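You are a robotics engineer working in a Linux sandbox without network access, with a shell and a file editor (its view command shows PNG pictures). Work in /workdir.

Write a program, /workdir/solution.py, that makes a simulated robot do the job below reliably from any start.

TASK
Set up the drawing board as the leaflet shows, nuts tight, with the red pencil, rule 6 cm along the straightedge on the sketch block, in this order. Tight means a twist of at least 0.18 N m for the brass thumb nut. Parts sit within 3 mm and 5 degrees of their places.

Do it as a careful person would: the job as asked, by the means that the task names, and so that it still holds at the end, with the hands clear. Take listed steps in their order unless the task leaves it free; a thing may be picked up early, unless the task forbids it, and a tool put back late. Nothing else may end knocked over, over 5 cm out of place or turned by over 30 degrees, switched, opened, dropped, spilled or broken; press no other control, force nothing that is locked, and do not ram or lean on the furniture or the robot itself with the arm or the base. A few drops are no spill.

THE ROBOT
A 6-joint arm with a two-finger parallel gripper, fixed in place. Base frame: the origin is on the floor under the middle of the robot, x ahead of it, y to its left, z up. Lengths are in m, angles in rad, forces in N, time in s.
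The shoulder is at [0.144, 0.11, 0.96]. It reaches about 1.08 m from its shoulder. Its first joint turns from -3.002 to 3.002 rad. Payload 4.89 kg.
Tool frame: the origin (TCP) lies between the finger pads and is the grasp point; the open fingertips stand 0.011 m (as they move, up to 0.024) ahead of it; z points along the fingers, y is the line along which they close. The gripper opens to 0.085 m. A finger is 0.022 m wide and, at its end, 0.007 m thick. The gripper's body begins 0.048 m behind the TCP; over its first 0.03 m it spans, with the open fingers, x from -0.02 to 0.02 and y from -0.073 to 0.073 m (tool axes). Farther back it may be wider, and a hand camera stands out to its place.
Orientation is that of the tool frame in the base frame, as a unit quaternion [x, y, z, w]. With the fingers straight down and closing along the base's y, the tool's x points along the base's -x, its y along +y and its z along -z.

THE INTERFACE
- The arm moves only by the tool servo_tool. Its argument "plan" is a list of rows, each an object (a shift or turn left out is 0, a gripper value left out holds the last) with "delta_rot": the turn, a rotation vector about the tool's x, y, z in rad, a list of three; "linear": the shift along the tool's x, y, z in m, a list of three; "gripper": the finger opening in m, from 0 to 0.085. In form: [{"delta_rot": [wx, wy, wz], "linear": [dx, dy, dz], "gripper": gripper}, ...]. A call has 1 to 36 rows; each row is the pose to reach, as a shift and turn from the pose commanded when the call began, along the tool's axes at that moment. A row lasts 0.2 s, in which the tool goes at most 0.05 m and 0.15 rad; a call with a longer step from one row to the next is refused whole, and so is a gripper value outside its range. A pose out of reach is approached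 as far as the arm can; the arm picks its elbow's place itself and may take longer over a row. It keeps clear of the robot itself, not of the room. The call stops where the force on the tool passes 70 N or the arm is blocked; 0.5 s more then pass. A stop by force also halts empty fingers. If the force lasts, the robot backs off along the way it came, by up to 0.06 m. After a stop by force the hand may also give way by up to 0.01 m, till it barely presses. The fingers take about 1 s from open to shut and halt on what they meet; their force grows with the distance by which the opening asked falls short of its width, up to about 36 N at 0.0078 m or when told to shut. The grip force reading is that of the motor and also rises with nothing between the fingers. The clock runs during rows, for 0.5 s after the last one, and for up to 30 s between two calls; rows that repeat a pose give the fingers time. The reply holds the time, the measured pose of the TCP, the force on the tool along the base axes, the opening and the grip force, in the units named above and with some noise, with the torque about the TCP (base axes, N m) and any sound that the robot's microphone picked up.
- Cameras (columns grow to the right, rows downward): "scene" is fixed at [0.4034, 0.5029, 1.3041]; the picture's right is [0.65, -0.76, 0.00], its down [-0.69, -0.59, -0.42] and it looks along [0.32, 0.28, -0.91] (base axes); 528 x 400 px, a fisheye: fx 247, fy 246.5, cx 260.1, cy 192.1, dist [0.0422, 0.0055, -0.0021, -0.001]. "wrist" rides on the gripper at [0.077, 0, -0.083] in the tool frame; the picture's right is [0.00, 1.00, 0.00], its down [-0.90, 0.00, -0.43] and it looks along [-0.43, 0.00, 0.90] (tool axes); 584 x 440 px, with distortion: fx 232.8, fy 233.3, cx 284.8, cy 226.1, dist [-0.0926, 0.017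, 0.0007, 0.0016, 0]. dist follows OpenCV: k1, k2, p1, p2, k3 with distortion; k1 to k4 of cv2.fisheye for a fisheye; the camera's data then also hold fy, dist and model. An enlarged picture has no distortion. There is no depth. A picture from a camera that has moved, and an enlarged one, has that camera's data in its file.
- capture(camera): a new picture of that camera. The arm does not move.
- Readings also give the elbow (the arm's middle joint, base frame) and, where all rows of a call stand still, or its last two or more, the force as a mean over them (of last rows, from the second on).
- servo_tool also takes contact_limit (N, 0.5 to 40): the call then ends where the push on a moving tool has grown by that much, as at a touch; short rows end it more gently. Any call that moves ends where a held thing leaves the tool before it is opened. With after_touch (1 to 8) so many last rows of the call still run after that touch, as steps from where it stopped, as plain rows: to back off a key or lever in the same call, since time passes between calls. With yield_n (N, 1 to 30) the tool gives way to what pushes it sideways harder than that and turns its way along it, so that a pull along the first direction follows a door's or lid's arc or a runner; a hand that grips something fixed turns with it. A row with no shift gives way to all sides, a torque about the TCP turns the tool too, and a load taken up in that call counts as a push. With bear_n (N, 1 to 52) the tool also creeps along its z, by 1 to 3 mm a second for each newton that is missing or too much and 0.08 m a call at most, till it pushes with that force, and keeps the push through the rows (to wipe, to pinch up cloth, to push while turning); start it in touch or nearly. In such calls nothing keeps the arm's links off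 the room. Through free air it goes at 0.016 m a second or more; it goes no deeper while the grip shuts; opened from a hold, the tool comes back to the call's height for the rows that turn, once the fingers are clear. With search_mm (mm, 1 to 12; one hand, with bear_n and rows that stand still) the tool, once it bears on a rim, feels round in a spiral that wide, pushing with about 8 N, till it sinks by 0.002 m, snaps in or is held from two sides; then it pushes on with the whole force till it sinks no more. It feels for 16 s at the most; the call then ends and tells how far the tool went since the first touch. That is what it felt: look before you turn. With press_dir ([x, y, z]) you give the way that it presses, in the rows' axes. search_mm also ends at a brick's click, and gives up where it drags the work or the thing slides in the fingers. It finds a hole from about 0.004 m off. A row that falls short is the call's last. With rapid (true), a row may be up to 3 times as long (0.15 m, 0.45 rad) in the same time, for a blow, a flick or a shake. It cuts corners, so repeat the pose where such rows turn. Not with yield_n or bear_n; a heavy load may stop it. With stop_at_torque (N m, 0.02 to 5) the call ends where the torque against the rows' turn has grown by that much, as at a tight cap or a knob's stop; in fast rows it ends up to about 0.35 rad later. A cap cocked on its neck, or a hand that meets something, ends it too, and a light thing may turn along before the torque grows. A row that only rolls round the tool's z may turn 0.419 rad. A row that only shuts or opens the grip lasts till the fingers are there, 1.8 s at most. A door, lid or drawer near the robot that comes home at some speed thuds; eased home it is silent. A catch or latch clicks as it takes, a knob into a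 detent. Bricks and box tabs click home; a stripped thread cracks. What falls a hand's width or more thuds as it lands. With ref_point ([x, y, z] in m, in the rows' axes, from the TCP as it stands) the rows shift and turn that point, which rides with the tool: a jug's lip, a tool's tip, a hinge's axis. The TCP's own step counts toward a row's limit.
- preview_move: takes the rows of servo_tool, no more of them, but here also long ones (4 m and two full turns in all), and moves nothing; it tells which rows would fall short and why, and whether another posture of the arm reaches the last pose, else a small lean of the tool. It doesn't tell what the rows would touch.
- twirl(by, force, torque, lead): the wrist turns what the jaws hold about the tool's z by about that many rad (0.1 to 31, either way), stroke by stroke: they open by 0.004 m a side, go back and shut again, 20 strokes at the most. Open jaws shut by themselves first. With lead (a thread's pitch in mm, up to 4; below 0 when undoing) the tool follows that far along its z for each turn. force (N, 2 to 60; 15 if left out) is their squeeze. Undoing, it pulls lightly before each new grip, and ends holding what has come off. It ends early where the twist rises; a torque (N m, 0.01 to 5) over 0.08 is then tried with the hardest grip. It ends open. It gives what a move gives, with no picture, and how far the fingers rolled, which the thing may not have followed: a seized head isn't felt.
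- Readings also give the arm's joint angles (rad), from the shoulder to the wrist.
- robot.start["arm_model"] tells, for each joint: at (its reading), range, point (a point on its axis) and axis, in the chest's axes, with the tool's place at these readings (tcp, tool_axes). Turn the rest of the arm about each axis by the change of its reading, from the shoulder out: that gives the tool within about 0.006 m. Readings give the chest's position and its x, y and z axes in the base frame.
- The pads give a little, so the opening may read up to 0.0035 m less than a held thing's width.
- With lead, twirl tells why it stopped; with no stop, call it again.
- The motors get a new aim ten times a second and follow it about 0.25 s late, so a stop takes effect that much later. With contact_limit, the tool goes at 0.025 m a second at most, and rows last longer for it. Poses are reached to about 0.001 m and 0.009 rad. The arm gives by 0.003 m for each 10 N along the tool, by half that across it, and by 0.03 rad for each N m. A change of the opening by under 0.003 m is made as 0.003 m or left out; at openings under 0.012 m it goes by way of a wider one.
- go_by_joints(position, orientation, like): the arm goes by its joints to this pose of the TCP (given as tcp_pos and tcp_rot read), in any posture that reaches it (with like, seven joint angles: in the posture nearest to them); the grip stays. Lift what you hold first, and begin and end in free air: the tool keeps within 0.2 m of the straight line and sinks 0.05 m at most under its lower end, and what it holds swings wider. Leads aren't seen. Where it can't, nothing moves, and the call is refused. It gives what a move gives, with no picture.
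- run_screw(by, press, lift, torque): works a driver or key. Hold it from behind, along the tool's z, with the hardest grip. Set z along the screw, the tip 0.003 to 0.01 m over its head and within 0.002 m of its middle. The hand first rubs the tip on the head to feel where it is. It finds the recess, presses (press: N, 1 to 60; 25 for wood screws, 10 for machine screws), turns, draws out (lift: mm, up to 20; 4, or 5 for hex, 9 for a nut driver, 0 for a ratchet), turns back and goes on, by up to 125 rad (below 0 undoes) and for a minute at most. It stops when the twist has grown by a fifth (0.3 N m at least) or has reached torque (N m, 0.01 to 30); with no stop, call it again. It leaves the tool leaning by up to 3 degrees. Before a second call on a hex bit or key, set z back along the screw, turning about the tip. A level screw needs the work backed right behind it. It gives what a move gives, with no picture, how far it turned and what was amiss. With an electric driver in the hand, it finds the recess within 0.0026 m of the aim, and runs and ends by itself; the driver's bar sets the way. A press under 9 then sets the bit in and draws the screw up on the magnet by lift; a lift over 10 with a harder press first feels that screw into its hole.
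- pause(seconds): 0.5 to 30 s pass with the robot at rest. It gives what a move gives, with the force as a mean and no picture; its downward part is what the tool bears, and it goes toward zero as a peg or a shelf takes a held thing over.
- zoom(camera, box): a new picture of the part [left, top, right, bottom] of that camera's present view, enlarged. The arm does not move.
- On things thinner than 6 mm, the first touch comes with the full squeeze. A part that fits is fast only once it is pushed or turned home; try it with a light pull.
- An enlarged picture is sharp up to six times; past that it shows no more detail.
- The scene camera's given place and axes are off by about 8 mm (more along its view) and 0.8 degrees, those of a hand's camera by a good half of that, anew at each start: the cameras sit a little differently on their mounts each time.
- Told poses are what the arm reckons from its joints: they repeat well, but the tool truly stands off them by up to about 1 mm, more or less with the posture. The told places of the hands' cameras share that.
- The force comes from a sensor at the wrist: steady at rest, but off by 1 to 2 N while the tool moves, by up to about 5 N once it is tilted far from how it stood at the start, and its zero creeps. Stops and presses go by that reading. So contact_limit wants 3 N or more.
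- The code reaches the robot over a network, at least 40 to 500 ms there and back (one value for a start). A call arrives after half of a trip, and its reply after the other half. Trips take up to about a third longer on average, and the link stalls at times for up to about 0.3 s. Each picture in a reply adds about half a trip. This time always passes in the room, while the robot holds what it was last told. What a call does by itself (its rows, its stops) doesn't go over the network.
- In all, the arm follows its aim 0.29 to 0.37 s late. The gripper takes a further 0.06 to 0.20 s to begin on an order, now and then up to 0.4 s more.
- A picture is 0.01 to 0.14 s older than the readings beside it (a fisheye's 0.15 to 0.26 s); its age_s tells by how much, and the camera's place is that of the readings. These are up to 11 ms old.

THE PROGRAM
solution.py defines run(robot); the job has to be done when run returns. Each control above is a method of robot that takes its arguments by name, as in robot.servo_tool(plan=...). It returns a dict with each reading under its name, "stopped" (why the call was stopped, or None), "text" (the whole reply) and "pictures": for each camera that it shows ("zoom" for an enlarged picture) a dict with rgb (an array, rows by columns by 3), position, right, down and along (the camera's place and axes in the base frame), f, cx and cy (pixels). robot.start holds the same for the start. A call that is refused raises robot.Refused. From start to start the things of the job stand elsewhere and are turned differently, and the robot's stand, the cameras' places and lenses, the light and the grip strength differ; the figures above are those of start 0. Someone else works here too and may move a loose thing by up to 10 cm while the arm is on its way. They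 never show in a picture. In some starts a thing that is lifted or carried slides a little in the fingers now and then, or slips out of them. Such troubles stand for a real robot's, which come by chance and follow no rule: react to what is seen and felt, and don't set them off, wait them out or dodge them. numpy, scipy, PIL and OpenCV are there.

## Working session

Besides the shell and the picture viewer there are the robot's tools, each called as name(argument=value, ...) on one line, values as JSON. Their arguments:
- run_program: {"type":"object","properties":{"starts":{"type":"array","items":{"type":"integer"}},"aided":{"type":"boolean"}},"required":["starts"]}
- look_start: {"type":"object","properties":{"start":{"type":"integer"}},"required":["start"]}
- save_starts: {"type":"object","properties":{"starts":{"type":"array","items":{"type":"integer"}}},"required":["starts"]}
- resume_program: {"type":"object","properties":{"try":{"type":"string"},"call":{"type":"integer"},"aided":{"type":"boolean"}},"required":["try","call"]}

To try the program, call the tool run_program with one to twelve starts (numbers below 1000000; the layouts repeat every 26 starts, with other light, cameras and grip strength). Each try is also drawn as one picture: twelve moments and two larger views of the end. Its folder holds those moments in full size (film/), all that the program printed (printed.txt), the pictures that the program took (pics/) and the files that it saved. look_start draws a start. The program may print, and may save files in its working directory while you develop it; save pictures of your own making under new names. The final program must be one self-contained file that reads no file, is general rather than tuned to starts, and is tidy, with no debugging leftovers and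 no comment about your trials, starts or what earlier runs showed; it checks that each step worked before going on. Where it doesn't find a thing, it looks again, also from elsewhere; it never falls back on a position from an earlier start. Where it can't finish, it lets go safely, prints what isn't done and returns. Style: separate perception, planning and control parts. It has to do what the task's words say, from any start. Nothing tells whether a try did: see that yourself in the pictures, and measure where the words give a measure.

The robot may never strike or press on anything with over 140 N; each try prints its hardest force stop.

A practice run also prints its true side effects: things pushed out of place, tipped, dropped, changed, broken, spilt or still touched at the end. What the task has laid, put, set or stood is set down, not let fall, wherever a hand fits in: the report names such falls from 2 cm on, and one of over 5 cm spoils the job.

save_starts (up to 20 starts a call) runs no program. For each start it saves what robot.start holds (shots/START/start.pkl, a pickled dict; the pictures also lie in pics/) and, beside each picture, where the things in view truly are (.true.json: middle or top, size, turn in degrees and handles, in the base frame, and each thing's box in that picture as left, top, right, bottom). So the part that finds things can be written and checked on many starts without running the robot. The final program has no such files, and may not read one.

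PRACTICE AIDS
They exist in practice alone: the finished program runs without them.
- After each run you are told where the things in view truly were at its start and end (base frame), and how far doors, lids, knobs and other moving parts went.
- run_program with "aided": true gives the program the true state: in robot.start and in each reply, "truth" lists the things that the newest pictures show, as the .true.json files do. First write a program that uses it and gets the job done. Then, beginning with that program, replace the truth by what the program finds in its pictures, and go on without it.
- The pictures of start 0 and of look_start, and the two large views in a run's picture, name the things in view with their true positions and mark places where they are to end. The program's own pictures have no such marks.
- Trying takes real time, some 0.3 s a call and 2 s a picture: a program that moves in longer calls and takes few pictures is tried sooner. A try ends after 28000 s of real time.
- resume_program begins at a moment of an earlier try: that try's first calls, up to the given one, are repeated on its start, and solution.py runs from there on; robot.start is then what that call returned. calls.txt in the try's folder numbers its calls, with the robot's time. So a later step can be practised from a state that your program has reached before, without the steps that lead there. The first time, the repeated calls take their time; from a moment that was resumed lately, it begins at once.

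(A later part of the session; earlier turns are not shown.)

```bash
cd /workdir && cat src/d_plan.py src/e_control.py
```

```text
# ======================================================================================
# Planning
# ======================================================================================

class Reach:
    """Which poses the arm can take, from the lengths of its links."""

    def __init__(self, start):
        model = start['arm_model']
        base, shoulder, _, elbow, wrist, bend, flange = np.array(model['point']) + start['chest position']
        sideways = np.array(model['axis'][1])
        links = [np.linalg.norm(np.cross(b - a, sideways)) for a, b in ((shoulder, elbow), (elbow, wrist))]
        self.base, self.length = base, sum(links) - 0.012
        self.offset, self.step = (bend - base) @ sideways, (flange - bend) @ np.array(model['axis'][5])
        self.most_roll = model['range'][6][1] - 0.045
        self.hand = (np.array(model['tcp']) + start['chest position'] - bend) @ np.array(model['axis'][6])

    def bearing(self, tool):
        """The first joint's angle at a pose."""
        x, y, _ = tool[:3, 3] - self.hand * tool[:3, 2] - self.base
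        return np.arctan2(y, x) - np.arcsin(self.offset / max(np.hypot(x, y), 2 * self.offset))

    def yaw(self, tool):
        """The hand's yaw, counted on from the middle of the wrist's range."""
        return self.bearing(tool) + wrap(tool_yaw(tool) - self.bearing(tool))

    def allows(self, tool):
        """Whether the wrist is within the arm's length at a pose, and the last joint within its range."""
        bearing = self.bearing(tool)
        sideways, yaw = rot(UP * bearing) @ EY, self.yaw(tool) - bearing
        bend = unit(np.cross(tool[:3, 2], sideways))
        wrist = tool[:3, 3] - self.hand * tool[:3, 2] - self.base - self.offset * sideways - abs(self.step) * bend
        roll = yaw + wrap(np.arctan2(-bend @ tool[:3, 1], -bend @ tool[:3, 0]) - yaw)
        return 0.2 < np.linalg.norm(wrist) < self.length and max(abs(yaw), abs(roll)) < self.most_roll

    def drawn_in(self, tool):
        """The pose, shifted towards the robot till it is in reach."""
        inward = unit((self.base - tool[:3, 3]) * (1, 1, 0))
        return next((T for T in (shifted(tool, inward * d) for d in np.arange(0, 0.3, 0.01)) if self.allows(T)), tool)

    def between(self, start, end, stride, swivel):
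        """Poses on the straight way to another, starting and ending softly, the wrist within its range."""
        a, b = (np.r_[T[:3, 3], self.yaw(T), tool_tilt(T)] for T in (start, end))
        change = b - a
        count = max(np.linalg.norm(change[:3]) / stride, (abs(change[3]) + np.linalg.norm(change[4:])) / swivel)
        t = np.linspace(0, 1, int(1.5 * count) + 2)[1:, None]
        return [pose(x[:3], tool_turn(x[3], x[4:])) for x in a + change * t * t * (3 - 2 * t)]


def backed(tool, by):
    return shifted(tool, -by * tool[:3, 2])


def slope(tool):
    """The angle between the fingers and straight down."""
    return np.arctan2(np.hypot(*tool[:2, 2]), -tool[2, 2])


def clearance(things, points, within=0.02):
    for thing in things:
        within = thing.distance(points, within)
    return within


def squared_up(thing):
    """A round thing's pose, turned about its own axis so that its y is level."""
    if not thing.shape.is_round:
        return thing.at
    axis = thing.at[:3, 2]
    level = unit(np.cross(UP, axis)) if np.hypot(*axis[:2]) > 0.06 else unit(np.cross(axis, EX))
    return pose(thing.at[:3, 3], np.c_[np.cross(level, axis), level, axis])


def spun(at):
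    """A pose in each of 24 turns about its own z."""
    return [at @ level_pose((0, 0, 0), yaw) for yaw in np.arange(24) * np.pi / 12]


def side_grasps(shape, pitches, asides):
    """Poses of the tool that grip a thing across its width, each with what speaks against it."""
    tip, found = fingertip(shape.width), []
    for pitch, aside, (rank, (point, bite)) in itertools.product(np.radians(pitches), asides, enumerate(shape.holds)):
        turn = rot(UP * (0 if shape.is_round else np.pi / 2)) @ FINGERS_DOWN @ rot(EY * pitch)
        tool = pose(point + turn @ (aside, 0, bite - tip), turn)
        x, _, z = apply(inverse(tool), shape.face).T
        under_pads = np.sum((np.abs(x) < 0.0105) & (z > -0.013) & (z < tip - 0.0005))
        found.append((tool, under_pads, 0.8 * abs(pitch) + 0.04 * rank + 8 * abs(point[1]) + 40 * abs(aside)))
    most = max(under_pads for tool, under_pads, _ in found if slope(tool) < 0.01)
    least = 4 if shape.is_round else 0.3 * most
    return [(tool, cost + max(0, 1 - under_pads / most)) for tool, under_pads, cost in found if under_pads >= least]


def end_grasps(shape, asides):
    """The same for a grip from end to end, which gets a small round thing away from a wall that it lies along."""
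    return [(pose(UP * shape.height / 2, rot(EX * side * np.pi / 2)) @ pose((aside, 0, bite - fingertip(shape.height))),
             2.5 + 40 * abs(aside) - 100 * bite) for side in SIDES for aside in asides for bite in (0.0052, 0.003)]


@functools.cache
def grasps(shape):
    """All poses of the tool in a thing's frame, and what speaks against each."""
    asides = (0, 0.004, -0.004, 0.008, -0.008) if shape.is_round else (0,)
    found = side_grasps(shape, np.arange(-180, 180, 7.5), asides)
    if shape in (NUT, PEG):
        found += end_grasps(shape, asides)
    spins = spun(np.eye(4))[::1 if shape.is_round else 12]
    tools, costs = zip(*((spin @ tool, cost) for tool, cost in found for spin in spins))
    return np.array(tools), np.array(costs)


Transfer = collections.namedtuple('Transfer', 'grasp opening goal')
HOVER, STEEPEST = 0.05, 1.0
KIT_FROM_BOARD = pose((0.035, -0.22, -BOARD_HEIGHT))
RESTING_SPOTS = [(x, y, 0) for x in (-0.04, -0.07, 0) for y in (0.46, 0.49, 0.43, 0.04, -0.02)]
LYING = [rot(UP * yaw) @ rot(EY * np.pi / 2) for yaw in np.arange(8) * np.pi / 4]


class Planner:
    """Chooses grasps, ways and places to look from, keeping clear of what the scene holds."""

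    def __init__(self, reach, scene):
        self.reach, self.scene = reach, scene

    def obstacles(self, *but):
        kit = self.scene.all(KIT)
        table = kit[0].at if kit else self.scene.board @ KIT_FROM_BOARD
        return self.scene.without(*but) + [Thing(TABLE, table)]

    @property
    def travel_height(self):
        """The TCP's height at which the fingertips pass over a pencil that stands in its holder."""
        return self.scene.table_height + 0.2

    def crowding(self, tool, opening, thing, others):
        """What speaks against bringing the open hand to a thing at this pose; infinite if it does not fit."""
        if slope(tool) > STEEPEST or not all(self.reach.allows(backed(tool, d)) for d in (0, HOVER)):
            return np.inf
        hand, everything = hand_skin(opening), others + [thing]
        shut = apply(tool, hand_skin(thing.width(tool) + 0.006))
        if min(clearance(everything, apply(tool, hand), 0.002), clearance(everything, shut, 0.002)) < 0.0014:
            return np.inf
        room = min(clearance(everything, apply(shifted(backed(tool, d), 0.005 * UP), hand), 0.006)
                   for d in (0, 0.015, 0.03, HOVER, 0.09))
        return np.inf if room < 0.0014 else 0.5 * slope(tool) + 3 * (1 - room / 0.006) ** 2

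    def turn_cost(self, tool):
        return 0.06 * (self.reach.yaw(tool) - self.reach.bearing(tool)) ** 2

    def best_goal(self, shape, grasp, goals, others):
        """Of the poses that a thing may be put at, the one that suits this grasp best, and its cost."""
        best = np.inf, None
        for goal in sorted(goals, key=lambda g: self.turn_cost(g @ grasp)):
            cost = self.turn_cost(goal @ grasp)
            if cost + 0.5 * slope(goal @ grasp) + 0.05 < best[0]:
                tool, thing = goal @ grasp, Thing(shape, goal)
                cost += self.crowding(tool, thing.width(tool) + 0.012, thing, others)
                best = (cost, goal) if cost < best[0] else best
        return best

    def transfer(self, thing, choices, shunned=(), slack=0.05):
        """The best way to take a thing to a pose of the first choice that can be had, or None."""
        at, shape, others = squared_up(thing), thing.shape, self.obstacles(thing)
        tools, costs = grasps(shape)

        @functools.cache
        def taking(k):
            tool = at @ tools[k]
            cost, opening = min((self.crowding(tool, opening, thing, others), opening)
                                for opening in thing.width(tool) + np.array([0.014, 0.008]))
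            return cost + self.turn_cost(tool) + sum(np.linalg.norm(tool - old) < 0.5 for old in shunned), opening

        for goals in choices:
            slopes = np.arccos(np.clip(-np.array([at, *goals])[:, 2, :3] @ tools[:, :3, 2].T, -1, 1))
            first, last = slopes[0], slopes[1:].min(0)
            bounds = np.where(np.maximum(first, last) < STEEPEST, costs + 0.5 * (first + last), np.inf)
            best, least = None, np.inf
            for k in np.argsort(bounds, kind='stable'):
                if bounds[k] >= least - slack:
                    break
                cost, opening = taking(k)
                if costs[k] + cost + 0.5 * last[k] < least:
                    putting, goal = self.best_goal(shape, tools[k], goals, others)
                    if costs[k] + cost + putting < least:
                        best, least = Transfer(tools[k], opening, goal), costs[k] + cost + putting
            if best:
                return best
        return None

    def rests(self, thing):
        """Where a thing may be set down for the time being, the handiest first; each a choice of like poses."""
        shape, kit, others = thing.shape, self.scene.one(KIT).at, self.obstacles(thing)
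        if shape is PENCIL:
            yield spun(self.scene.holder)
        turns = {NUT: [np.eye(3), *LYING, rot(EX * np.pi)], PEG: [np.eye(3), *LYING], PENCIL: LYING}
        for turn in turns.get(shape, [rot(UP * heading(thing.at))]):
            corners = shape.corners @ turn.T
            spare = 0.004 if abs(turn[2, 2]) < 0.5 else 0
            foot = np.r_[(corners.min(0) + corners.max(0))[:2] / 2, corners[:, 2].min() - spare]
            poses = (pose(spot - foot, turn) for spot in apply(kit, RESTING_SPOTS))
            free = (at for at in poses if clearance(others, Thing(shape, shifted(at, 0.02 * UP)).skin) > 0.012)
            for at in itertools.islice(free, 2):
                yield spun(at) if shape.is_round else [at]

    def stages(self, thing, goals):
        """Where to take a thing next: to its goal, else to a rest from which it gets there, else to any rest."""
        yield goals
        yield from (rest for rest in self.rests(thing) if self.transfer(Thing(thing.shape, rest[0]), [goals], slack=99))
        yield from self.rests(thing)

    def lift(self, tool, load, others, height):
        """Where to take a thing first: straight up, or back along the fingers if that is freer."""
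        def room(way):
            points = np.vstack([hand_skin(load.width()), load.skin])
            return min(clearance(others, apply(shifted(tool, way * d), points), 0.004) for d in (0.012, 0.025))
        way = UP if slope(tool) < 0.05 or room(UP) >= room(-tool[:3, 2]) - 0.0005 else -tool[:3, 2]
        return self.reach.drawn_in(shifted(tool, way * height / way[2]))

    def route(self, start, end, opening, load=None, others=None):
        """The stops of a free way between two poses: low with a load, and over everything without."""
        others = self.obstacles() if others is None else others
        points = np.vstack([hand_skin(round(opening, 3))[::2]] + ([load.skin] if load else []))
        wanted = min([0.012] + [clearance(others, apply(T, points)) - 0.001 for T in (start, end)])
        far = np.linalg.norm(end[:2, 3] - start[:2, 3]) > 0.02 or np.linalg.norm(end[:3, :3] - start[:3, :3]) > 0.2
        lowest = max(start[2, 3], end[2, 3], self.travel_height if far and not load else 0)
        spots = [None] + [apply(self.scene.board, spot) for spot in ((0, 0, 0), (-0.1, -0.16, 0), (-0.08, 0.16, 0))]
        options = itertools.product(np.arange(0, 0.2, 0.015), range(len(spots)), (False, True))
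        best, most = None, -np.inf
        for rise, k, slanting in sorted(options, key=lambda o: o[0] + 0.04 * bool(o[1]) + 0.01 * o[2]):
            height = lowest + rise
            ups = [backed(T, (height - T[2, 3]) / np.cos(slope(T))) if slanting else shifted(T, UP * (height - T[2, 3]))
                   for T in (start, end)]
            turning = [] if k == 0 else [pose(np.r_[spots[k][:2], height], T[:3, :3]) for T in (start, end)]
            stops = [self.reach.drawn_in(T) for T in (ups[0], *turning, ups[1])] + [end]
            room = 0.012
            for T in (T for a, b in zip([start] + stops, stops) for T in self.reach.between(a, b, 0.016, 0.13)):
                room = clearance(others, apply(T, points), room)
                if room <= most:
                    break
            if room >= wanted:
                return stops
            if room > most:
                best, most = stops, room
        if most < 0.001:
            raise Trouble('there is no free way')
        return best

    def stand(self, mount, eye, points):
        """The pose of the tool with the camera at a place and these points in its free field."""
        yaw = np.arctan2(*(points.mean(0) - self.reach.base)[1::-1])
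        toward = (points - eye) @ rot(UP * yaw)
        ahead = np.arctan2(toward[:, 0], -toward[:, 2])
        for most in (0.55, 0.35, 0.15, -0.05):
            turn = tool_turn(yaw, -rot(UP * yaw) @ EY * min(max(0, ahead.max() - most), ahead.min() + 0.27))
            tool = pose(eye - turn @ mount[:3, 3], turn)
            tool = shifted(tool, UP * max(0, self.travel_height - tool[2, 3]))
            if self.reach.allows(tool):
                break
        return tool

    def stands(self, mount, points, thing=None):
        """Three poses from which these points are seen well, far apart."""
        others, hand, found = self.obstacles(thing), hand_skin(0.085)[::3], []
        target = points.mean(0) if thing is None else thing.middle
        around = target + 0.012 * np.vstack([np.eye(3)[:2], -np.eye(3)[:2], UP]) + 0.004 * UP
        for radius, angle in [(0, 0), *itertools.product((0.08, 0.15, 0.24, 0.32), np.arange(12) * np.pi / 6)]:
            eye = np.r_[target[:2] + radius * np.array([np.cos(angle), np.sin(angle)]), self.travel_height + 0.085]
            tool = self.stand(mount, eye, points)
            if self.reach.allows(tool) and clearance(others, apply(tool, hand)) > 0.015:
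                found.append((tool, unit(eye - target), hidden(around, eye, others).mean() + 0.3 * slope(tool)
                              + 5 * max(0, radius - 0.15)))
        if len(found) < 3:
            raise Trouble('there is no place to look from')
        best = max(itertools.combinations(found, 3),
                   key=lambda c: np.linalg.norm(np.cross(c[1][1] - c[0][1], c[2][1] - c[0][1])) ** 0.5
                   - 0.5 * sum(option[2] for option in c))
        return [option[0] for option in best]


# ======================================================================================
# Control
# ======================================================================================

class Arm:
    """Moves, touches, grips and pictures. load is the thing held, in the tool frame."""

    def __init__(self, robot):
        self.robot, self.reach, self.eye, self.load = robot, Reach(robot.start), Eye(), None
        self.read(robot.start)
        self.aim = self.pose
        self.last_view = View(robot.start['pictures']['wrist'], self.eye, self.pose, self.opening)
        self.mount = inverse(self.pose) @ self.last_view.told

    def call(self, name, **arguments):
        try:
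            return getattr(self.robot, name)(**arguments)
        except self.robot.Refused as refusal:
            raise Trouble(f'a call was refused ({refusal})') from None

    def read(self, reply):
        self.pose = pose(reply['tcp_pos'], Rotation.from_quat(reply['tcp_rot']).as_matrix())
        self.opening, self.stopped = reply['grip_width'], reply['stopped'] or ''
        self.force = np.array(reply.get('mean force', reply['wrist_force']))
        return reply

    @property
    def held(self):
        return self.load.moved(self.pose)

    def send(self, rows, end, **options):
        """Runs rows that lead to a pose, and keeps track of what the arm aims at."""
        self.read(self.call('servo_tool', plan=rows, **options))
        lag = np.clip(end[:3, 3] - self.pose[:3, 3], -0.0006, 0.0006)
        twist = np.clip(rotvec(end[:3, :3] @ self.pose[:3, :3].T), -0.005, 0.005)
        self.aim = self.pose if self.stopped else pose(self.pose[:3, 3] + lag, rot(twist) @ self.pose[:3, :3])
        if self.load and ('left the tool' in self.stopped or self.opening < self.load.width() - 0.005):
            name, self.load = self.load.shape.name, None
            raise Trouble(f'the {name} left the fingers')

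    def follow(self, poses, **options):
        """Runs through poses, a row each, till the last one or a stop."""
        while poses:
            rows = []
            for step in (inverse(self.aim) @ T for T in poses[:36]):
                if rows and np.linalg.norm(rotvec(step[:3, :3])) > 2.5:
                    break
                rows.append(dict(linear=step[:3, 3].tolist(), delta_rot=rotvec(step[:3, :3]).tolist()))
            self.send(rows, poses[len(rows) - 1], **options)
            if self.stopped or np.linalg.norm(poses[len(rows) - 1][:3, 3] - self.pose[:3, 3]) > 0.004:
                return
            poses = poses[len(rows):]

    def go(self, *stops):
        """A free move through these poses, slower with a load."""
        pace = (0.02, 0.08) if self.load else (0.042, 0.12)
        poses = [T for a, b in zip((self.aim, *stops), stops) for T in self.reach.between(a, b, *pace)]
        self.follow(poses + poses[-1:])
        if self.stopped or np.linalg.norm(stops[-1][:3, 3] - self.pose[:3, 3]) > 0.006:
            raise Trouble(f'a move fell short ({self.stopped or "out of reach"})')

    def settle(self, tool, point=(0, 0, 0)):
        """Brings a point that rides with the tool to its place as nearly as the arm can."""
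        place, target = apply(tool, point), tool
        for _ in range(3):
            self.go(target)
            if np.abs(apply(self.pose, point) - place).max() < 0.0006 and (
                    np.linalg.norm(rotvec(tool[:3, :3] @ self.pose[:3, :3].T)) < 0.01):
                break
            target = pose(place - self.pose[:3, :3] @ point, tool[:3, :3])

    def touch(self, shift, force, stride=0.001):
        """A slow straight move. Tells whether it met something."""
        count = int(np.linalg.norm(shift) / stride) + 1
        self.follow([shifted(self.aim, shift * k / count) for k in range(1, count + 1)], contact_limit=force)
        return bool(self.stopped)

    def bear(self, poses, force, **options):
        """Runs through poses with a steady push downward."""
        self.follow(poses, bear_n=force, press_dir=(-UP @ self.pose[:3, :3]).tolist(), **options)

    def feel_for_hole(self):
        """Bears on a rim and feels round till the load sinks in."""
        self.bear([self.aim] * 10, 6, search_mm=3)

    def grip(self, opening):
        self.send([dict(gripper=float(opening))], self.aim)

    def feel(self):
        """The force on the tool at rest."""
        self.read(self.call('pause', seconds=0.6))
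        return self.force

    def roll(self, angle, **options):
        """Turns the hand about its own axis. Tells whether it went all the way."""
        parts = np.linspace(0, angle, int(abs(angle) / 0.4) + 2)[1:]
        self.send([dict(delta_rot=[0, 0, part]) for part in parts.tolist()],
                  self.aim @ level_pose((0, 0, 0), angle), **options)
        return not self.stopped

    def twirl(self, angle, torque):
        """Screws on what lies between the fingers. Tells whether the torque was reached."""
        self.read(self.call('twirl', by=angle, torque=torque, lead=1.0))
        self.aim = self.pose
        return 'torque asked' in self.stopped

    def rule(self, inward, along):
        """Feels for the paper and then for the edge beside the pencil's tip, and draws along that edge."""
        if not self.touch(-UP * 0.016, 3):
            raise Trouble('the pencil does not meet the paper')
        self.go(shifted(self.aim, UP * 0.002))
        free = self.feel()
        for _ in range(10):
            self.follow([shifted(self.aim, inward * 0.0007)] * 2)
            if (free - self.feel()) @ inward > 0.6:
                break
        else:
            raise Trouble('the pencil does not meet the straightedge')
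        self.bear([self.aim] * 8, 3)
        self.bear([shifted(self.aim, along * min(1, k / 32)) for k in range(1, 35)], 3)
        self.go(shifted(self.aim, UP * 0.003 - inward * 0.001), shifted(self.aim, UP * 0.025 - inward * 0.004))

    def look(self):
        picture = self.call('capture', camera='wrist')['pictures']['wrist']
        self.last_view = View(picture, self.eye, self.pose, self.opening)
        return self.last_view

    def zoom(self, points):
        """A picture that just holds these points."""
        lens = self.last_view
        pixels = lens.project(apply(lens.told @ inverse(self.pose @ self.mount), points))
        share = max(1 / 6, *((np.ptp(pixels, axis=0) + 24) / lens.size))
        if share > 0.7:
            return self.look()
        corner = np.clip((pixels.min(0) + pixels.max(0) - share * lens.size) / 2, 0, (1 - share) * lens.size)
        reply = self.call('zoom', camera='wrist', box=[int(v) for v in (*corner, *(corner + share * lens.size))])
        return View(reply['pictures']['zoom'], self.eye, self.pose, self.opening)
```

```bash
cd /workdir && cat src/f_job.py src/z_dev.py
```

```text
# ======================================================================================
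# The job
# ======================================================================================

# A part's pose on the board, how far above that it meets what guides it, and how far off it may lie.
Place = collections.namedtuple('Place', 'at entry slack')

BLOCK_PLACE = Place(pose((STUD_X, 0, 0)), STUD_HEIGHT, 0.003)
NUT_PLACES = [Place(pose((STUD_X, s * STUD_OFFSET, STUD_HEIGHT - 0.005)), 0.005, 0.006) for s in SIDES]
STRAIGHTEDGE_PLACE = Place(pose((0, 0, PAPER_HEIGHT)), 0, 0.002)
PEG_PLACES = [Place(pose((0, s * LUG_OFFSET, PAPER_HEIGHT + LUG_HEIGHT - PIN_LENGTH)), PIN_LENGTH, 0.003)
              for s in SIDES]

NUDGES = [np.zeros(3)] + [rot(UP * (2 * np.pi * k / count + radius * 500)) @ EX * radius
                          for radius, count in ((0.0012, 5), (0.0023, 8)) for k in range(count)]
SURVEY = [(x, y) for x in (-0.06, 0.11) for y in (-0.32, -0.12, 0.1, 0.3)]
OUTSKIRTS = [(0.03, -0.45), (-0.14, -0.22), (-0.14, 0), (-0.14, 0.22), (0.03, 0.45), (0.03, 0)]
LINE, TORQUE, ATTEMPTS = 0.06, 0.3, 12
MISHAPS = (Trouble, ValueError, cv2.error)


def details(thing):
    """The groups of points that are worth a close-up each."""
    pieces = thing.shape.pieces
    groups = [p.corners for p in pieces[2:4]] if thing.shape is STRAIGHTEDGE else [
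        pieces[0].corners if thing.shape is BLOCK else thing.shape.corners]
    return [apply(thing.at, corners) for corners in groups]


class Job:
    def __init__(self, robot):
        self.arm = Arm(robot)
        self.scene = self.planner = self.source = None

    # ---- Finding things ----

    def find_rings(self):
        """Looks round from above for the board's red rings. Gives the point between them."""
        height = self.arm.reach.base[2] + 0.12
        self.arm.go(self.arm.reach.drawn_in(shifted(self.arm.aim, UP * max(0, height - self.arm.aim[2, 3]))))
        for radius, bearing in itertools.product((0.58, 0.72), (0.45, 0.1, 0.8, -0.3, -0.7)):
            self.arm.go(pose(rot(UP * bearing) @ (radius, 0, height), tool_turn(0)))
            view = self.arm.look()
            found = ring_pair(view)
            if found:
                return np.mean([view.on_level(outline, found[1]).mean(0) for outline in found[0]], axis=0)
        raise Trouble('the board is not to be seen')

    def find_board(self):
        """Looks at the rings with the hand turned and tilted, which tells the camera's seat as well."""
        middle, views = self.find_rings(), []
        for yaw, tilt, offset in ((0, (0, 0, 0), (-0.05, 0, 0.3)), (0, (0, -0.4, 0), (-0.13, 0, 0.26)),
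                                  (0, (0, 0.3, 0), (0, 0, 0.28)), (0, (0.35, 0, 0), (-0.03, -0.09, 0.27)),
                                  (0, (-0.35, 0, 0), (-0.03, 0.09, 0.27)), (1.5, (0, 0, 0), (0, -0.03, 0.28)),
                                  (-1.5, (0, 0, 0), (0, 0.03, 0.28))):
            turn = tool_turn(yaw, tilt)
            self.arm.go(self.arm.reach.drawn_in(pose(middle + offset - turn @ self.arm.mount[:3, 3], turn)))
            views.append(self.arm.look())
        board, scatter = calibrate(self.arm.eye, views)
        if scatter > 0.0006:
            self.arm.eye.seat = np.eye(4)
            raise Trouble('the views of the board do not agree')
        balance(self.arm.eye, views, board)
        board = max((board @ level_pose((0, 0, 0), yaw) for yaw in (0, np.pi)),
                    key=lambda at: support(views, Thing(BOARD, at)))
        self.scene = Scene(board)
        self.planner = Planner(self.arm.reach, self.scene)
        return True

    def travel(self, tool):
        self.arm.go(*self.planner.route(self.arm.aim, tool, self.arm.opening, self.arm.load))

    def look_from(self, tool):
        """A wide picture, with empty fingers spread out of the way."""
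        self.travel(tool)
        if not self.arm.load and self.arm.opening < 0.08:
            self.arm.grip(0.085)
        return self.arm.look()

    def views_from(self, spots):
        """Wide pictures from above these spots of the board's plane, taken in a short round."""
        eyes = [apply(self.scene.board, (x, y, 0.29)) for x, y in spots]
        turn, views = tool_turn(heading(self.scene.board)), []
        while eyes:
            eye = eyes.pop(int(np.argmin([np.linalg.norm(e - self.arm.pose[:3, 3]) for e in eyes])))
            views.append(self.look_from(self.arm.reach.drawn_in(pose(eye - turn @ self.arm.mount[:3, 3], turn))))
        return views

    def close_ups(self, groups, thing=None):
        """Enlarged pictures of groups of points from three sides, and a wide one from each."""
        stands, close, wide = self.planner.stands(self.arm.mount, np.vstack(groups), thing), [], []
        while stands:
            wide.append(self.look_from(stands.pop(int(np.argmin([np.linalg.norm(T - self.arm.pose) for T in stands])))))
            close += [self.arm.zoom(points) for points in groups]
        return close, wide

    def survey(self, shapes, near=None):
        """Looks for things, first round a point and then farther and farther off, till none is lacking."""
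        spots, views = SURVEY, []
        if near is not None:
            spots = sorted(SURVEY, key=lambda spot: np.linalg.norm(apply(self.scene.board, (*spot, 0)) - near))
        for batch in ([spots] if near is None else [spots[:4], spots[4:]]) + [OUTSKIRTS]:
            views += self.views_from(batch)
            for spot, kinds in self.scene.update(views, shapes)[:5]:
                if self.scene.lacks(kinds):
                    self.scene.update(self.close_ups([spot + box(*[plus_minus(0.035)] * 3)])[0], kinds)
            if not self.scene.lacks(shapes):
                return

    def examine(self, thing):
        """Measures a thing closely, and the board with it if it lies there."""
        close, wide = self.close_ups(details(thing), thing)
        if np.linalg.norm(thing.middle - self.scene.board[:3, 3]) < 0.15:
            self.follow_board(wide)
        return self.scene.measure(thing, close, wide)

    def follow_board(self, views):
        """Keeps the board's pose up to date; looks for it anew if it is not where it was."""
        held = [self.arm.held] if self.arm.load else []
        if self.scene.track_board(views, held):
            return True
        for view in self.views_from([(-0.05, 0)]):
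            found = ring_pair(view)
            if found:
                a, b = (view.on_level(outline, self.scene.board[2, 3]).mean(0) for outline in found[0])
                yaw = heading(self.scene.board)
                yaw += wrap(2 * (np.arctan2(*(a - b)[1::-1]) - np.pi / 2 - yaw)) / 2
                self.scene.move_board(level_pose((a + b) / 2, yaw))
            self.scene.track_board([view], [self.arm.held] if self.arm.load else [])
        return False

    def regard_load(self):
        """Looks at how the thing sits in the fingers now."""
        held, axes = self.arm.held, self.arm.pose[:3, :3]
        views = [self.arm.zoom(held.corners)]
        seen, share = fit(views, held, (), 0.007, (0.0008, 0.0004, 0.003), (0.002, 0.02, 0.002), axes)
        if share < 0.5:
            other, rival = max((fit(views, held.moved(pose(-UP * slide)), (), 0.012, (0.004, 0.0004, 0.006),
                                    (0.002, 0.3, 0.002), axes) for slide in (0, 0.008, 0.018)),
                               key=lambda result: result[1])
            seen, share = (other, rival) if rival > share + 0.12 else (seen, share)
        if share > 0.35:
            self.arm.load = seen.moved(inverse(self.arm.pose))

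    # ---- Taking and putting ----

    def take(self, thing, plan):
        arm, others = self.arm, self.scene.without(thing)
        thing.at = squared_up(thing)
        if abs(arm.opening - plan.opening) > 0.002:
            arm.grip(plan.opening)
        self.travel(backed(thing.at @ plan.grasp, HOVER))
        seen, share = fit([arm.zoom(thing.corners)], thing, others, 0.004, (0.001, 0.001, 0.0002), (0.002, 0.002, 0.02))
        if share < 0.35:
            raise Trouble(f'the {thing.shape.name} is not where it was')
        if not thing.shape.is_round:
            thing.at = seen.at
        thing.at = shifted(thing.at, seen.middle - thing.middle)
        tool = thing.at @ plan.grasp
        arm.settle(backed(tool, HOVER - 0.005), (0, 0, HOVER))
        way = tool[:3, 2]
        if arm.touch(way * ((tool[:3, 3] - arm.pose[:3, 3]) @ way), 5, 0.005):
            raise Trouble(f'the fingers met something on the way to the {thing.shape.name}')
        arm.grip(0)
        if abs(arm.opening - thing.width(tool)) > 0.003:
            raise Trouble(f'the fingers missed the {thing.shape.name}')
        load = thing.moved(inverse(arm.pose))
        across = load.at[:3, :3] @ plan.grasp[:3, 1]
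        point = apply(load.at, plan.grasp[:3, 3] + plan.grasp[:3, 2] * 0.015)
        arm.load = load.moved(pose(point * (1, 0, 1), swing(across, EY)) @ pose(-point))
        self.scene.things, self.source = others, thing.at
        rise = HOLDER_HEIGHT + 0.015 if thing.shape is PENCIL and lean(thing.at) < 0.2 else 0.03
        arm.go(self.planner.lift(arm.aim, arm.load, self.planner.obstacles(), rise))

    def tool_for(self, at):
        return at @ inverse(self.arm.load.at)

    def carry(self, at):
        self.travel(self.tool_for(at))
        self.regard_load()

    def sink(self, at, slack, press=True, search=False):
        """Lowers the load to a pose, feeling round where it catches; with press, till it bears there."""
        arm = self.arm

        def above():
            return arm.held.at[2, 3] - at[2, 3]

        for k, nudge in enumerate(NUDGES):
            arm.settle(self.tool_for(shifted(at, nudge + UP * above())), arm.load.at[:3, 3])
            met = arm.touch(-UP * (above() + (0.006 if press else 0)), 4)
            if met and above() > slack and search and k % 6 == 0:
                arm.feel_for_hole()
            if met and above() > slack:
                self.regard_load()
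            if above() < slack and (met or not press):
                return
            arm.go(shifted(arm.aim, UP * 0.0035))
        raise Trouble(f'the {arm.load.shape.name} does not go home')

    def put(self, goal, entry, mouth=None):
        """Sets the load down at a pose; entry is how deep it goes into what guides it, mouth where it enters."""
        first = goal if mouth is None else pose(np.r_[mouth[:2], goal[2, 3]], goal[:3, :3])
        self.arm.go(self.tool_for(shifted(first, UP * (entry + 0.006))))
        if mouth is not None:
            self.sink(shifted(first, UP * (entry - 0.007)), 0.002, press=False)
        self.sink(goal, 0.002 if entry < 0.01 else 0.004, search=entry > 0.003 and self.arm.load.shape in (NUT, PEG))
        self.release()

    def park(self, goal):
        """Carries the load to a rest and sets it down there."""
        entry = max(0, self.scene.floor_under(goal[:3, 3] + UP * HOLDER_HEIGHT) - goal[2, 3])
        self.carry(shifted(goal, UP * (entry + 0.015)))
        self.put(goal, entry)

    def release(self):
        arm, thing = self.arm, self.arm.held
        arm.load = None
        arm.grip(thing.width(arm.pose) + 0.012)
        self.scene.things.append(thing)
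        arm.touch(-arm.pose[:3, 2] * 0.03, 8, 0.005)
        arm.go(arm.reach.drawn_in(backed(arm.aim, 0.03)))

    def set_aside(self):
        """Sets the load down where it is safe: at a rest, or else where it came from."""
        load = self.arm.load
        for goals in itertools.chain(self.planner.rests(self.arm.held), [[self.source]]):
            _, goal = self.planner.best_goal(load.shape, inverse(load.at), goals, self.planner.obstacles())
            if goal is not None:
                return self.park(goal)
        raise Trouble(f'there is no room for the {load.shape.name}')

    def recover(self):
        """Gets the hand empty and clear after a mishap."""
        arm = self.arm

        def set_aside():
            arm.touch(UP * 0.03, 8, 0.005)
            self.set_aside()

        def set_down():
            arm.touch(-UP * 0.25, 4, 0.003)
            self.release()

        def back_off():
            arm.grip(min(0.085, arm.opening + 0.008))
            arm.touch(-arm.pose[:3, 2] * 0.04, 15, 0.005)
            arm.go(arm.reach.drawn_in(shifted(arm.aim, UP * max(0, self.planner.travel_height - arm.aim[2, 3]))))

        for action in (set_aside, set_aside, set_down, back_off):
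            try:
                if self.scene and (arm.load or action is back_off):
                    action()
            except MISHAPS as mishap:
                print(f'While clearing up: {mishap}.')

    def insist(self, step, *args):
        """Tries a step till it tells that it is done, clearing up after each mishap."""
        for _ in range(ATTEMPTS):
            try:
                if step(*args):
                    return
            except MISHAPS as mishap:
                print(f'Mishap: {mishap}.')
                self.recover()
        raise Trouble('it failed again and again')

    def locate(self, shape):
        """Looks anew for the loose things of a shape, and for the small things that may stand near them."""
        near = (self.scene.loose(shape) or self.scene.things)[0].middle
        self.survey({shape, NUT, PEG, PENCIL} if shape.is_round else {shape}, near)

    def fetch(self, shape, goals, tried):
        """Takes a loose thing in a grasp that suits one of the goals, and gives that goal.

        Where there is no such grasp, it sets the thing down better and gives None.
        """
        loose = sorted(self.scene.loose(shape), key=lambda thing: np.linalg.norm(thing.middle - goals[0][:3, 3]))
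        if not loose:
            raise Trouble(f'no {shape.name} is to be seen')
        for thing in loose:
            self.examine(thing)
            plan = self.planner.transfer(thing, self.planner.stages(thing, goals), tried)
            if plan:
                tried.append(squared_up(thing) @ plan.grasp)
                self.take(thing, plan)
                return plan.goal if any(plan.goal is goal for goal in goals) else self.park(plan.goal)
        raise Trouble(f'the hand does not get at the {shape.name}')

    def seated(self, shape, place):
        """The thing that sits at a place, as a close look shows, or None."""
        for thing in self.scene.all(shape):
            if np.linalg.norm(thing.at[:3, 3] - apply(self.scene.board, place.at[:3, 3])) < 0.012:
                self.examine(thing)
                off = inverse(self.scene.board @ place.at) @ thing.at
                askew = 0 if shape.is_round else abs(np.sin(heading(off))) * np.abs(shape.corners[:, 1]).max()
                thing.fitted = np.linalg.norm(off[:2, 3]) + askew < place.slack and off[2, 3] < 0.0025 and lean(off) < 0.07
                if thing.fitted:
                    return thing
        return None

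    def sight_lug(self, goal):
        """Looks past the held peg at the lug over a goal. Gives its middle, and how far it is from where it was thought."""
        ruler = self.scene.one(STRAIGHTEDGE)
        lug = min(details(ruler), key=lambda corners: np.linalg.norm(corners.mean(0) - goal[:3, 3]))
        seen, share = fit([self.arm.zoom(lug)], ruler, [self.arm.held], 0.003, (0.002, 0.002, 0.0001), 0.0002)
        off = (seen.middle - ruler.middle) * (1, 1, 0) * (share > 0.5)
        return lug.mean(0) + off, off

    def fit_part(self, shape, place, tried):
        """Gives the part that is seen to sit at a place; if there is none, puts one there and gives None."""
        thing = self.seated(shape, place)
        if not thing:
            self.locate(shape)
            thing = self.seated(shape, place)
        if thing:
            return thing
        goal = self.scene.board @ place.at
        if shape is STRAIGHTEDGE and self.scene.one(shape).at[:3, 0] @ goal[:3, 0] < 0:
            goal = goal @ level_pose((0, 0, 0), np.pi)
        goal = self.fetch(shape, spun(goal) if shape.is_round else [goal], tried)
        if goal is not None:
            on_board = inverse(self.scene.board) @ goal
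            self.carry(shifted(goal, UP * (place.entry + (0.016 if place.entry else 0.03))))
            if not self.follow_board([self.arm.look()]):
                self.carry(shifted(self.scene.board @ on_board, UP * (place.entry + 0.016)))
            goal, mouth = self.scene.board @ on_board, None
            if shape is PEG:
                mouth, off = self.sight_lug(goal)
                goal = shifted(goal, off)
            self.put(goal, place.entry, mouth)
        return None

    # ---- The steps ----

    def look_over_kit(self):
        self.survey({KIT, BLOCK, STRAIGHTEDGE, PENCIL, NUT, PEG})
        return not self.scene.lacks([KIT, PENCIL])

    def screw_on(self, place, tried):
        """Sets a nut on its stud, runs it down in long strokes and turns it home with a set torque."""
        nut = self.fit_part(NUT, place, tried)
        if not nut:
            return False
        arm, stroke = self.arm, 5.3
        seat = apply(self.scene.board, (*place.at[:2, 3], SPINE_HEIGHT))
        tool = pose(seat + UP * (0.007 + fingertip(NUT.width)), tool_turn(0))
        tool[:3, :3] = tool_turn(arm.reach.bearing(tool) + stroke / 2)
        arm.grip(NUT.width + 0.012)
        self.travel(backed(tool, 0.03))
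        arm.settle(backed(tool, 0.025), (0, 0, 0.04))
        if arm.touch(UP * (tool[2, 3] - arm.pose[2, 3]), 5, 0.005):
            raise Trouble('the fingers met something on the way to the nut')
        for _ in range(int((nut.at[2, 3] - seat[2] - 0.001) / 0.0008)):
            arm.grip(0)
            free = arm.roll(stroke, stop_at_torque=TORQUE / 2)
            arm.grip(NUT.width + 0.008)
            arm.roll(arm.reach.yaw(arm.aim) - arm.reach.yaw(tool))
            if not free:
                break
        arm.roll(stroke / 2)
        tight = any(arm.twirl(15, TORQUE) for _ in range(4))
        arm.grip(NUT.width + 0.012)
        arm.go(backed(arm.aim, 0.04))
        nut.at = shifted(nut.at, seat - nut.at[:3, 3])
        self.examine(nut)
        return tight and nut.at[2, 3] - seat[2] < 0.002 and lean(nut.at) < 0.1

    def push_in_peg(self, place, tried):
        """Puts a peg through a lug. As long as no peg holds the straightedge, that is laid again if need be."""
        if not any(peg.fitted or np.linalg.norm(peg.at[:3, 3] - apply(self.scene.board, place.at[:3, 3])) < 0.004
                   for peg in self.scene.all(PEG)):
            self.insist(self.fit_part, STRAIGHTEDGE, STRAIGHTEDGE_PLACE, [])
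        else:
            self.inspect_straightedge()
        return self.fit_part(PEG, place, tried)

    def inspect_straightedge(self):
        if self.scene.lacks([STRAIGHTEDGE]):
            self.locate(STRAIGHTEDGE)
        ruler = self.scene.one(STRAIGHTEDGE)
        self.examine(ruler)
        ruler.fitted = True
        return ruler

    def rule_line(self, tried):
        """Rules a line along the plate's edge that is away from the spine, unless a long enough one is seen there."""
        arm, ruler, board = self.arm, self.inspect_straightedge(), self.scene.board
        yaw = heading(board) + wrap(2 * (heading(ruler.at) - heading(board))) / 2
        edge = level_pose(np.r_[ruler.at[:2, 3], board[2, 3] + PAPER_HEIGHT], yaw) @ pose((-PLATE_HALF_WIDTH, 0, 0))
        if tried:
            strip = apply(edge, box([0], plus_minus(0.06), [0]))
            self.look_from(self.planner.stand(arm.mount, apply(edge, (-0.1, 0, 0.25)), strip))
            drawn = line_length(arm.zoom(strip), edge)
            print(f'The line measures {drawn * 100:.1f} cm.')
            if drawn >= LINE:
                return True
        length = LINE + 0.003
        start = edge @ pose((-0.0035, -length / 2, 0))
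        self.locate(PENCIL)
        self.insist(self.return_pencil, [])
        goal = self.fetch(PENCIL, [start @ level_pose((0, 0, 0), turn) for turn in (0, np.pi)], tried)
        if goal is not None:
            self.carry(shifted(goal, UP * 0.025))
            arm.settle(self.tool_for(shifted(goal, UP * 0.008)), arm.load.at[:3, 3])
            arm.rule(inward=edge[:3, 0], along=edge[:3, 1] * length)
            self.set_aside()
        return False

    def return_pencil(self, tried):
        """Sees to it that the pencil stands in its holder."""
        if self.scene.lacks([PENCIL]):
            self.locate(PENCIL)
        pencil = self.scene.one(PENCIL)
        self.examine(pencil)
        if lean(pencil.at) < 0.1 and np.linalg.norm(pencil.at[:3, 3] - self.scene.holder[:3, 3]) < 0.01:
            return True
        if self.fetch(PENCIL, spun(self.scene.holder), tried) is not None:
            self.set_aside()
        return False

    def run(self):
        steps = [('finding the board', self.find_board),
                 ('looking over the kit', self.look_over_kit),
                 ('the sketch block on the studs', self.fit_part, BLOCK, BLOCK_PLACE, []),
                 ('the first thumb nut tight', self.screw_on, NUT_PLACES[0], []),
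                 ('the second thumb nut tight', self.screw_on, NUT_PLACES[1], []),
                 ('the straightedge over the ringed holes', self.fit_part, STRAIGHTEDGE, STRAIGHTEDGE_PLACE, []),
                 ('the first peg through its lug', self.push_in_peg, PEG_PLACES[0], []),
                 ('the second peg through its lug', self.push_in_peg, PEG_PLACES[1], []),
                 ('the ruled line', self.rule_line, []),
                 ('the pencil back in its holder', self.return_pencil, [])]
        for k, (_, *step) in enumerate(steps):
            try:
                self.insist(*step)
            except Trouble as trouble:
                print(f'Stopped: {trouble}. Not done: {"; ".join(name for name, *_ in steps[k:])}.')
                return
        print('The board is set up and the line is ruled.')


def run(robot):
    Job(robot).run()


# ---- development hooks ----
import pickle as _pk, time as _tm, traceback as _tb, base64 as _b64
np.set_printoptions(precision=4, suppress=True, linewidth=200)
_F = None; _ST = dict(t=0, calls=0, pics=0, truth=None, job=None); _VIEWS = []; _STATES = []
def _log(*a):
    global _F
    if _F is None: _F = open('dev.txt', 'w')
    _F.write(f"[{_ST['t']:.0f} c{_ST['calls']} p{_ST['pics']}] " + ' '.join(str(x) for x in a) + '\n'); _F.flush()
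_print = print
def print(*a):
    import sys
    _log('PRINT', *a); _print(*a)
    if sys.exc_info()[0] and sys.exc_info()[0] is not Trouble: _log(_tb.format_exc())
def _desc(t):
    j = _ST['job']; B = j.scene.board if j and j.scene else np.eye(4); r = inverse(B) @ t.at
    return f"{t.shape.name} {(r[:3,3]*1000).round(1)} lean {np.degrees(lean(r)):.1f} yaw {np.degrees(heading(r)):.1f}"
class _Robot:
    def __init__(s, r): s.r = r; s.start = r.start; s.Refused = r.Refused
    def __getattr__(s, n):
        def f(**k):
            o = getattr(s.r, n)(**k); _ST['calls'] += 1; _ST['t'] = o.get('time', _ST['t'])
            if n in ('capture', 'zoom'):
                _ST['pics'] += 1; a = _ST['job'].arm
                p = dict(list(o['pictures'].values())[0]); p['rgb'] = cv2.imencode('.jpg', p['rgb'], [cv2.IMWRITE_JPEG_QUALITY, 95, cv2.IMWRITE_JPEG_SAMPLING_FACTOR, cv2.IMWRITE_JPEG_SAMPLING_FACTOR_444])[1]
                sc = _ST['job'].scene
                _VIEWS.append(dict(pic=p, T=a.pose, w=a.opening, truth=o.get('truth'), things=[(t.shape.name, t.at) for t in (sc.things if sc else []) + ([a.held] if a.load else [])]))
            if o.get('truth'): _ST['truth'] = o['truth']
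            _ST['M'] = o.get('ft_torque')
            if o.get('stopped') or n == 'twirl' or 'bear_n' in k or 'sound' in str(o.keys()) or n == 'pause':
                _log('  ', n, (o.get('stopped') or '').split(';')[0][:60], o.get('tcp_pos'), 'F', o.get('mean force', o.get('wrist_force')), 'M', o.get('ft_torque'), 'w', o.get('grip_width'), {q: v for q, v in o.items() if 'sound' in q or 'roll' in q or 'heard' in q})
            return o
        return f
def _wrap(cls, name, after=None, before=None):
    g = getattr(cls, name)
    def f(s, *a, **k):
        if before: _log(name, '>', before(s, *a, **k))
        r = g(s, *a, **k)
        if after: _log(name, '=', after(s, r, *a, **k))
        return r
    setattr(cls, name, f)
_fit = fit
def fit(*a, **k):
    r = _fit(*a, **k); _ST['share'] = round(r[1], 2); return r
def _state(j): return _pk.dumps(dict(seat=j.arm.eye.seat, gains=j.arm.eye.gains, start={k: v for k, v in j.arm.robot.start.items()}, things=[(t.shape.name, t.at, t.fitted) for t in j.scene.things]))
def _mark(j, name):
    if j.scene and not j.arm.load:
        d = _pk.loads(_state(j)); d['start'] = None; _STATES.append((_ST['calls'], name, d))
    return ''
_wrap(Job, 'find_board', lambda s, r: f"{s.scene.board[:3,3]} yaw {np.degrees(heading(s.scene.board)):.2f} seat {s.arm.eye.seat[:3,3]*1000}")
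_wrap(Job, 'survey', lambda s, r, sh, *a: '; '.join(_desc(t) for t in s.scene.loose(*sh)))
_wrap(Job, 'examine', lambda s, r, t: f"{_desc(t)} s{r:.2f}")
_wrap(Scene, 'track_board', lambda s, r, *a: f"{r} {s.board[:3,3]} yaw {np.degrees(heading(s.board)):.2f} s{_ST['share']}")
_wrap(Job, 'take', lambda s, r, t, p: f"{_desc(t)} s{_ST['share']} w {s.arm.opening} load {s.arm.load.at[:3,3]*1000}", lambda s, t, p: f"slope {np.degrees(slope(squared_up(t)@p.grasp)):.0f}>{np.degrees(slope(p.goal@p.grasp)):.0f} open {p.opening:.3f} yaw {np.degrees(s.arm.reach.yaw(squared_up(t)@p.grasp)):.0f}>{np.degrees(s.arm.reach.yaw(p.goal@p.grasp)):.0f} grasp {p.grasp[:3,3]*1000}")
_rl = Job.regard_load
def _regard(s):
    a = s.arm.load.at; _rl(s); b = s.arm.load.at
    _log('regard', f"s{_ST['share']} shift {(b[:3,3]-a[:3,3])*1000} turn {np.degrees(rotvec(b[:3,:3]@a[:3,:3].T)).round(1)}")
Job.regard_load = _regard
_wrap(Arm, 'touch', lambda s, r, *a: f"{r} " + (_desc(s.held) if s.load else str(s.pose[:3, 3])))
for _n in ('fit_part', 'screw_on', 'push_in_peg', 'rule_line', 'return_pencil'):
    _wrap(Job, _n, lambda s, r, *a: bool(r), lambda s, *a, _n=_n: _mark(s, _n))
_wrap(Job, 'recover', None, lambda s: '')
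_wrap(Arm, 'roll', lambda s, r, a, *x, **k: f"{a:.1f} {r} M {_ST.get('M')}")
_wrap(Job, 'sight_lug', lambda s, r, *a: f"off {r[1]*1000} s{_ST['share']}")
_wrap(Job, 'park', None, lambda s, g: _desc(Thing(s.arm.load.shape, g)))
_DROP = {}; _carry = Job.carry
def _drop(s, at):
    arm = s.arm; sh = arm.load.shape
    if not _DROP.get(sh.name): return _carry(s, at)
    _DROP[sh.name] -= 1; rng = np.random.default_rng(int(abs(arm.pose[0, 3]) * 1e6))
    stops = s.planner.route(arm.aim, s.tool_for(at), arm.opening, arm.load)
    poses = [T for a, b in zip([arm.aim] + stops, stops) for T in arm.reach.between(a, b, 0.02, 0.08)]
    arm.follow(poses[:max(1, int(len(poses) * rng.uniform(0.1, 0.8)))])
    if sh.is_round:
        m = arm.held.middle
        for _ in range(20):
            T = pose(m + UP * 0.005, rot(rot(UP * rng.uniform(0, 6.3)) @ EX * (0.85 if sh is NUT else 0.2))) @ shifted(arm.aim, -m)
            if arm.reach.allows(T) and clearance(s.planner.obstacles(), apply(T, hand_skin(0.05))) > 0.004: arm.go(T); break
    _log('DROP', _desc(arm.held)); arm.load = None; arm.grip(0.05)
    raise Trouble('forced drop')
Job.carry = _drop
_SH = {s.name: s for s in (BOARD, KIT, BLOCK, STRAIGHTEDGE, PENCIL, NUT, PEG)}
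def run(robot):
    r = _Robot(robot); t0 = _tm.time(); job = None
    try:
        if _RESUME:
            o = robot.pause(seconds=0.5); c = robot.capture(camera='wrist'); d = min(_pk.loads(_b64.b64decode(_RESUME)), key=lambda d: abs(d['t'] - o['time'])); _ST['calls'] = d['call'] + 2
            r.start = dict(o, arm_model=d['arm_model'], pictures=c['pictures']); r.start['chest position'] = d['chest']
        job = _ST['job'] = Job(r)
        if _RESUME:
            job.arm.eye.seat, job.arm.eye.gains = d['seat'], d['gains']
            job.scene = Scene(d['things'][0][1]); job.planner = Planner(job.arm.reach, job.scene)
            job.scene.things = [Thing(_SH[n], at) for n, at, _ in d['things']]
            for t, (_, _, f) in zip(job.scene.things, d['things']): t.fitted = f
        exec(_CODE, dict(globals(), job=job, arm=job.arm, robot=r))
    except Exception:
        _log(_tb.format_exc()); _print(_tb.format_exc()[-400:])
    _log('END real', round(_tm.time() - t0))
    _pk.dump(dict(views=_VIEWS, states=_STATES, seat=job.arm.eye.seat, gains=job.arm.eye.gains, arm_model=r.start['arm_model'], chest=r.start['chest position']), open('log.pkl', 'wb'))
```

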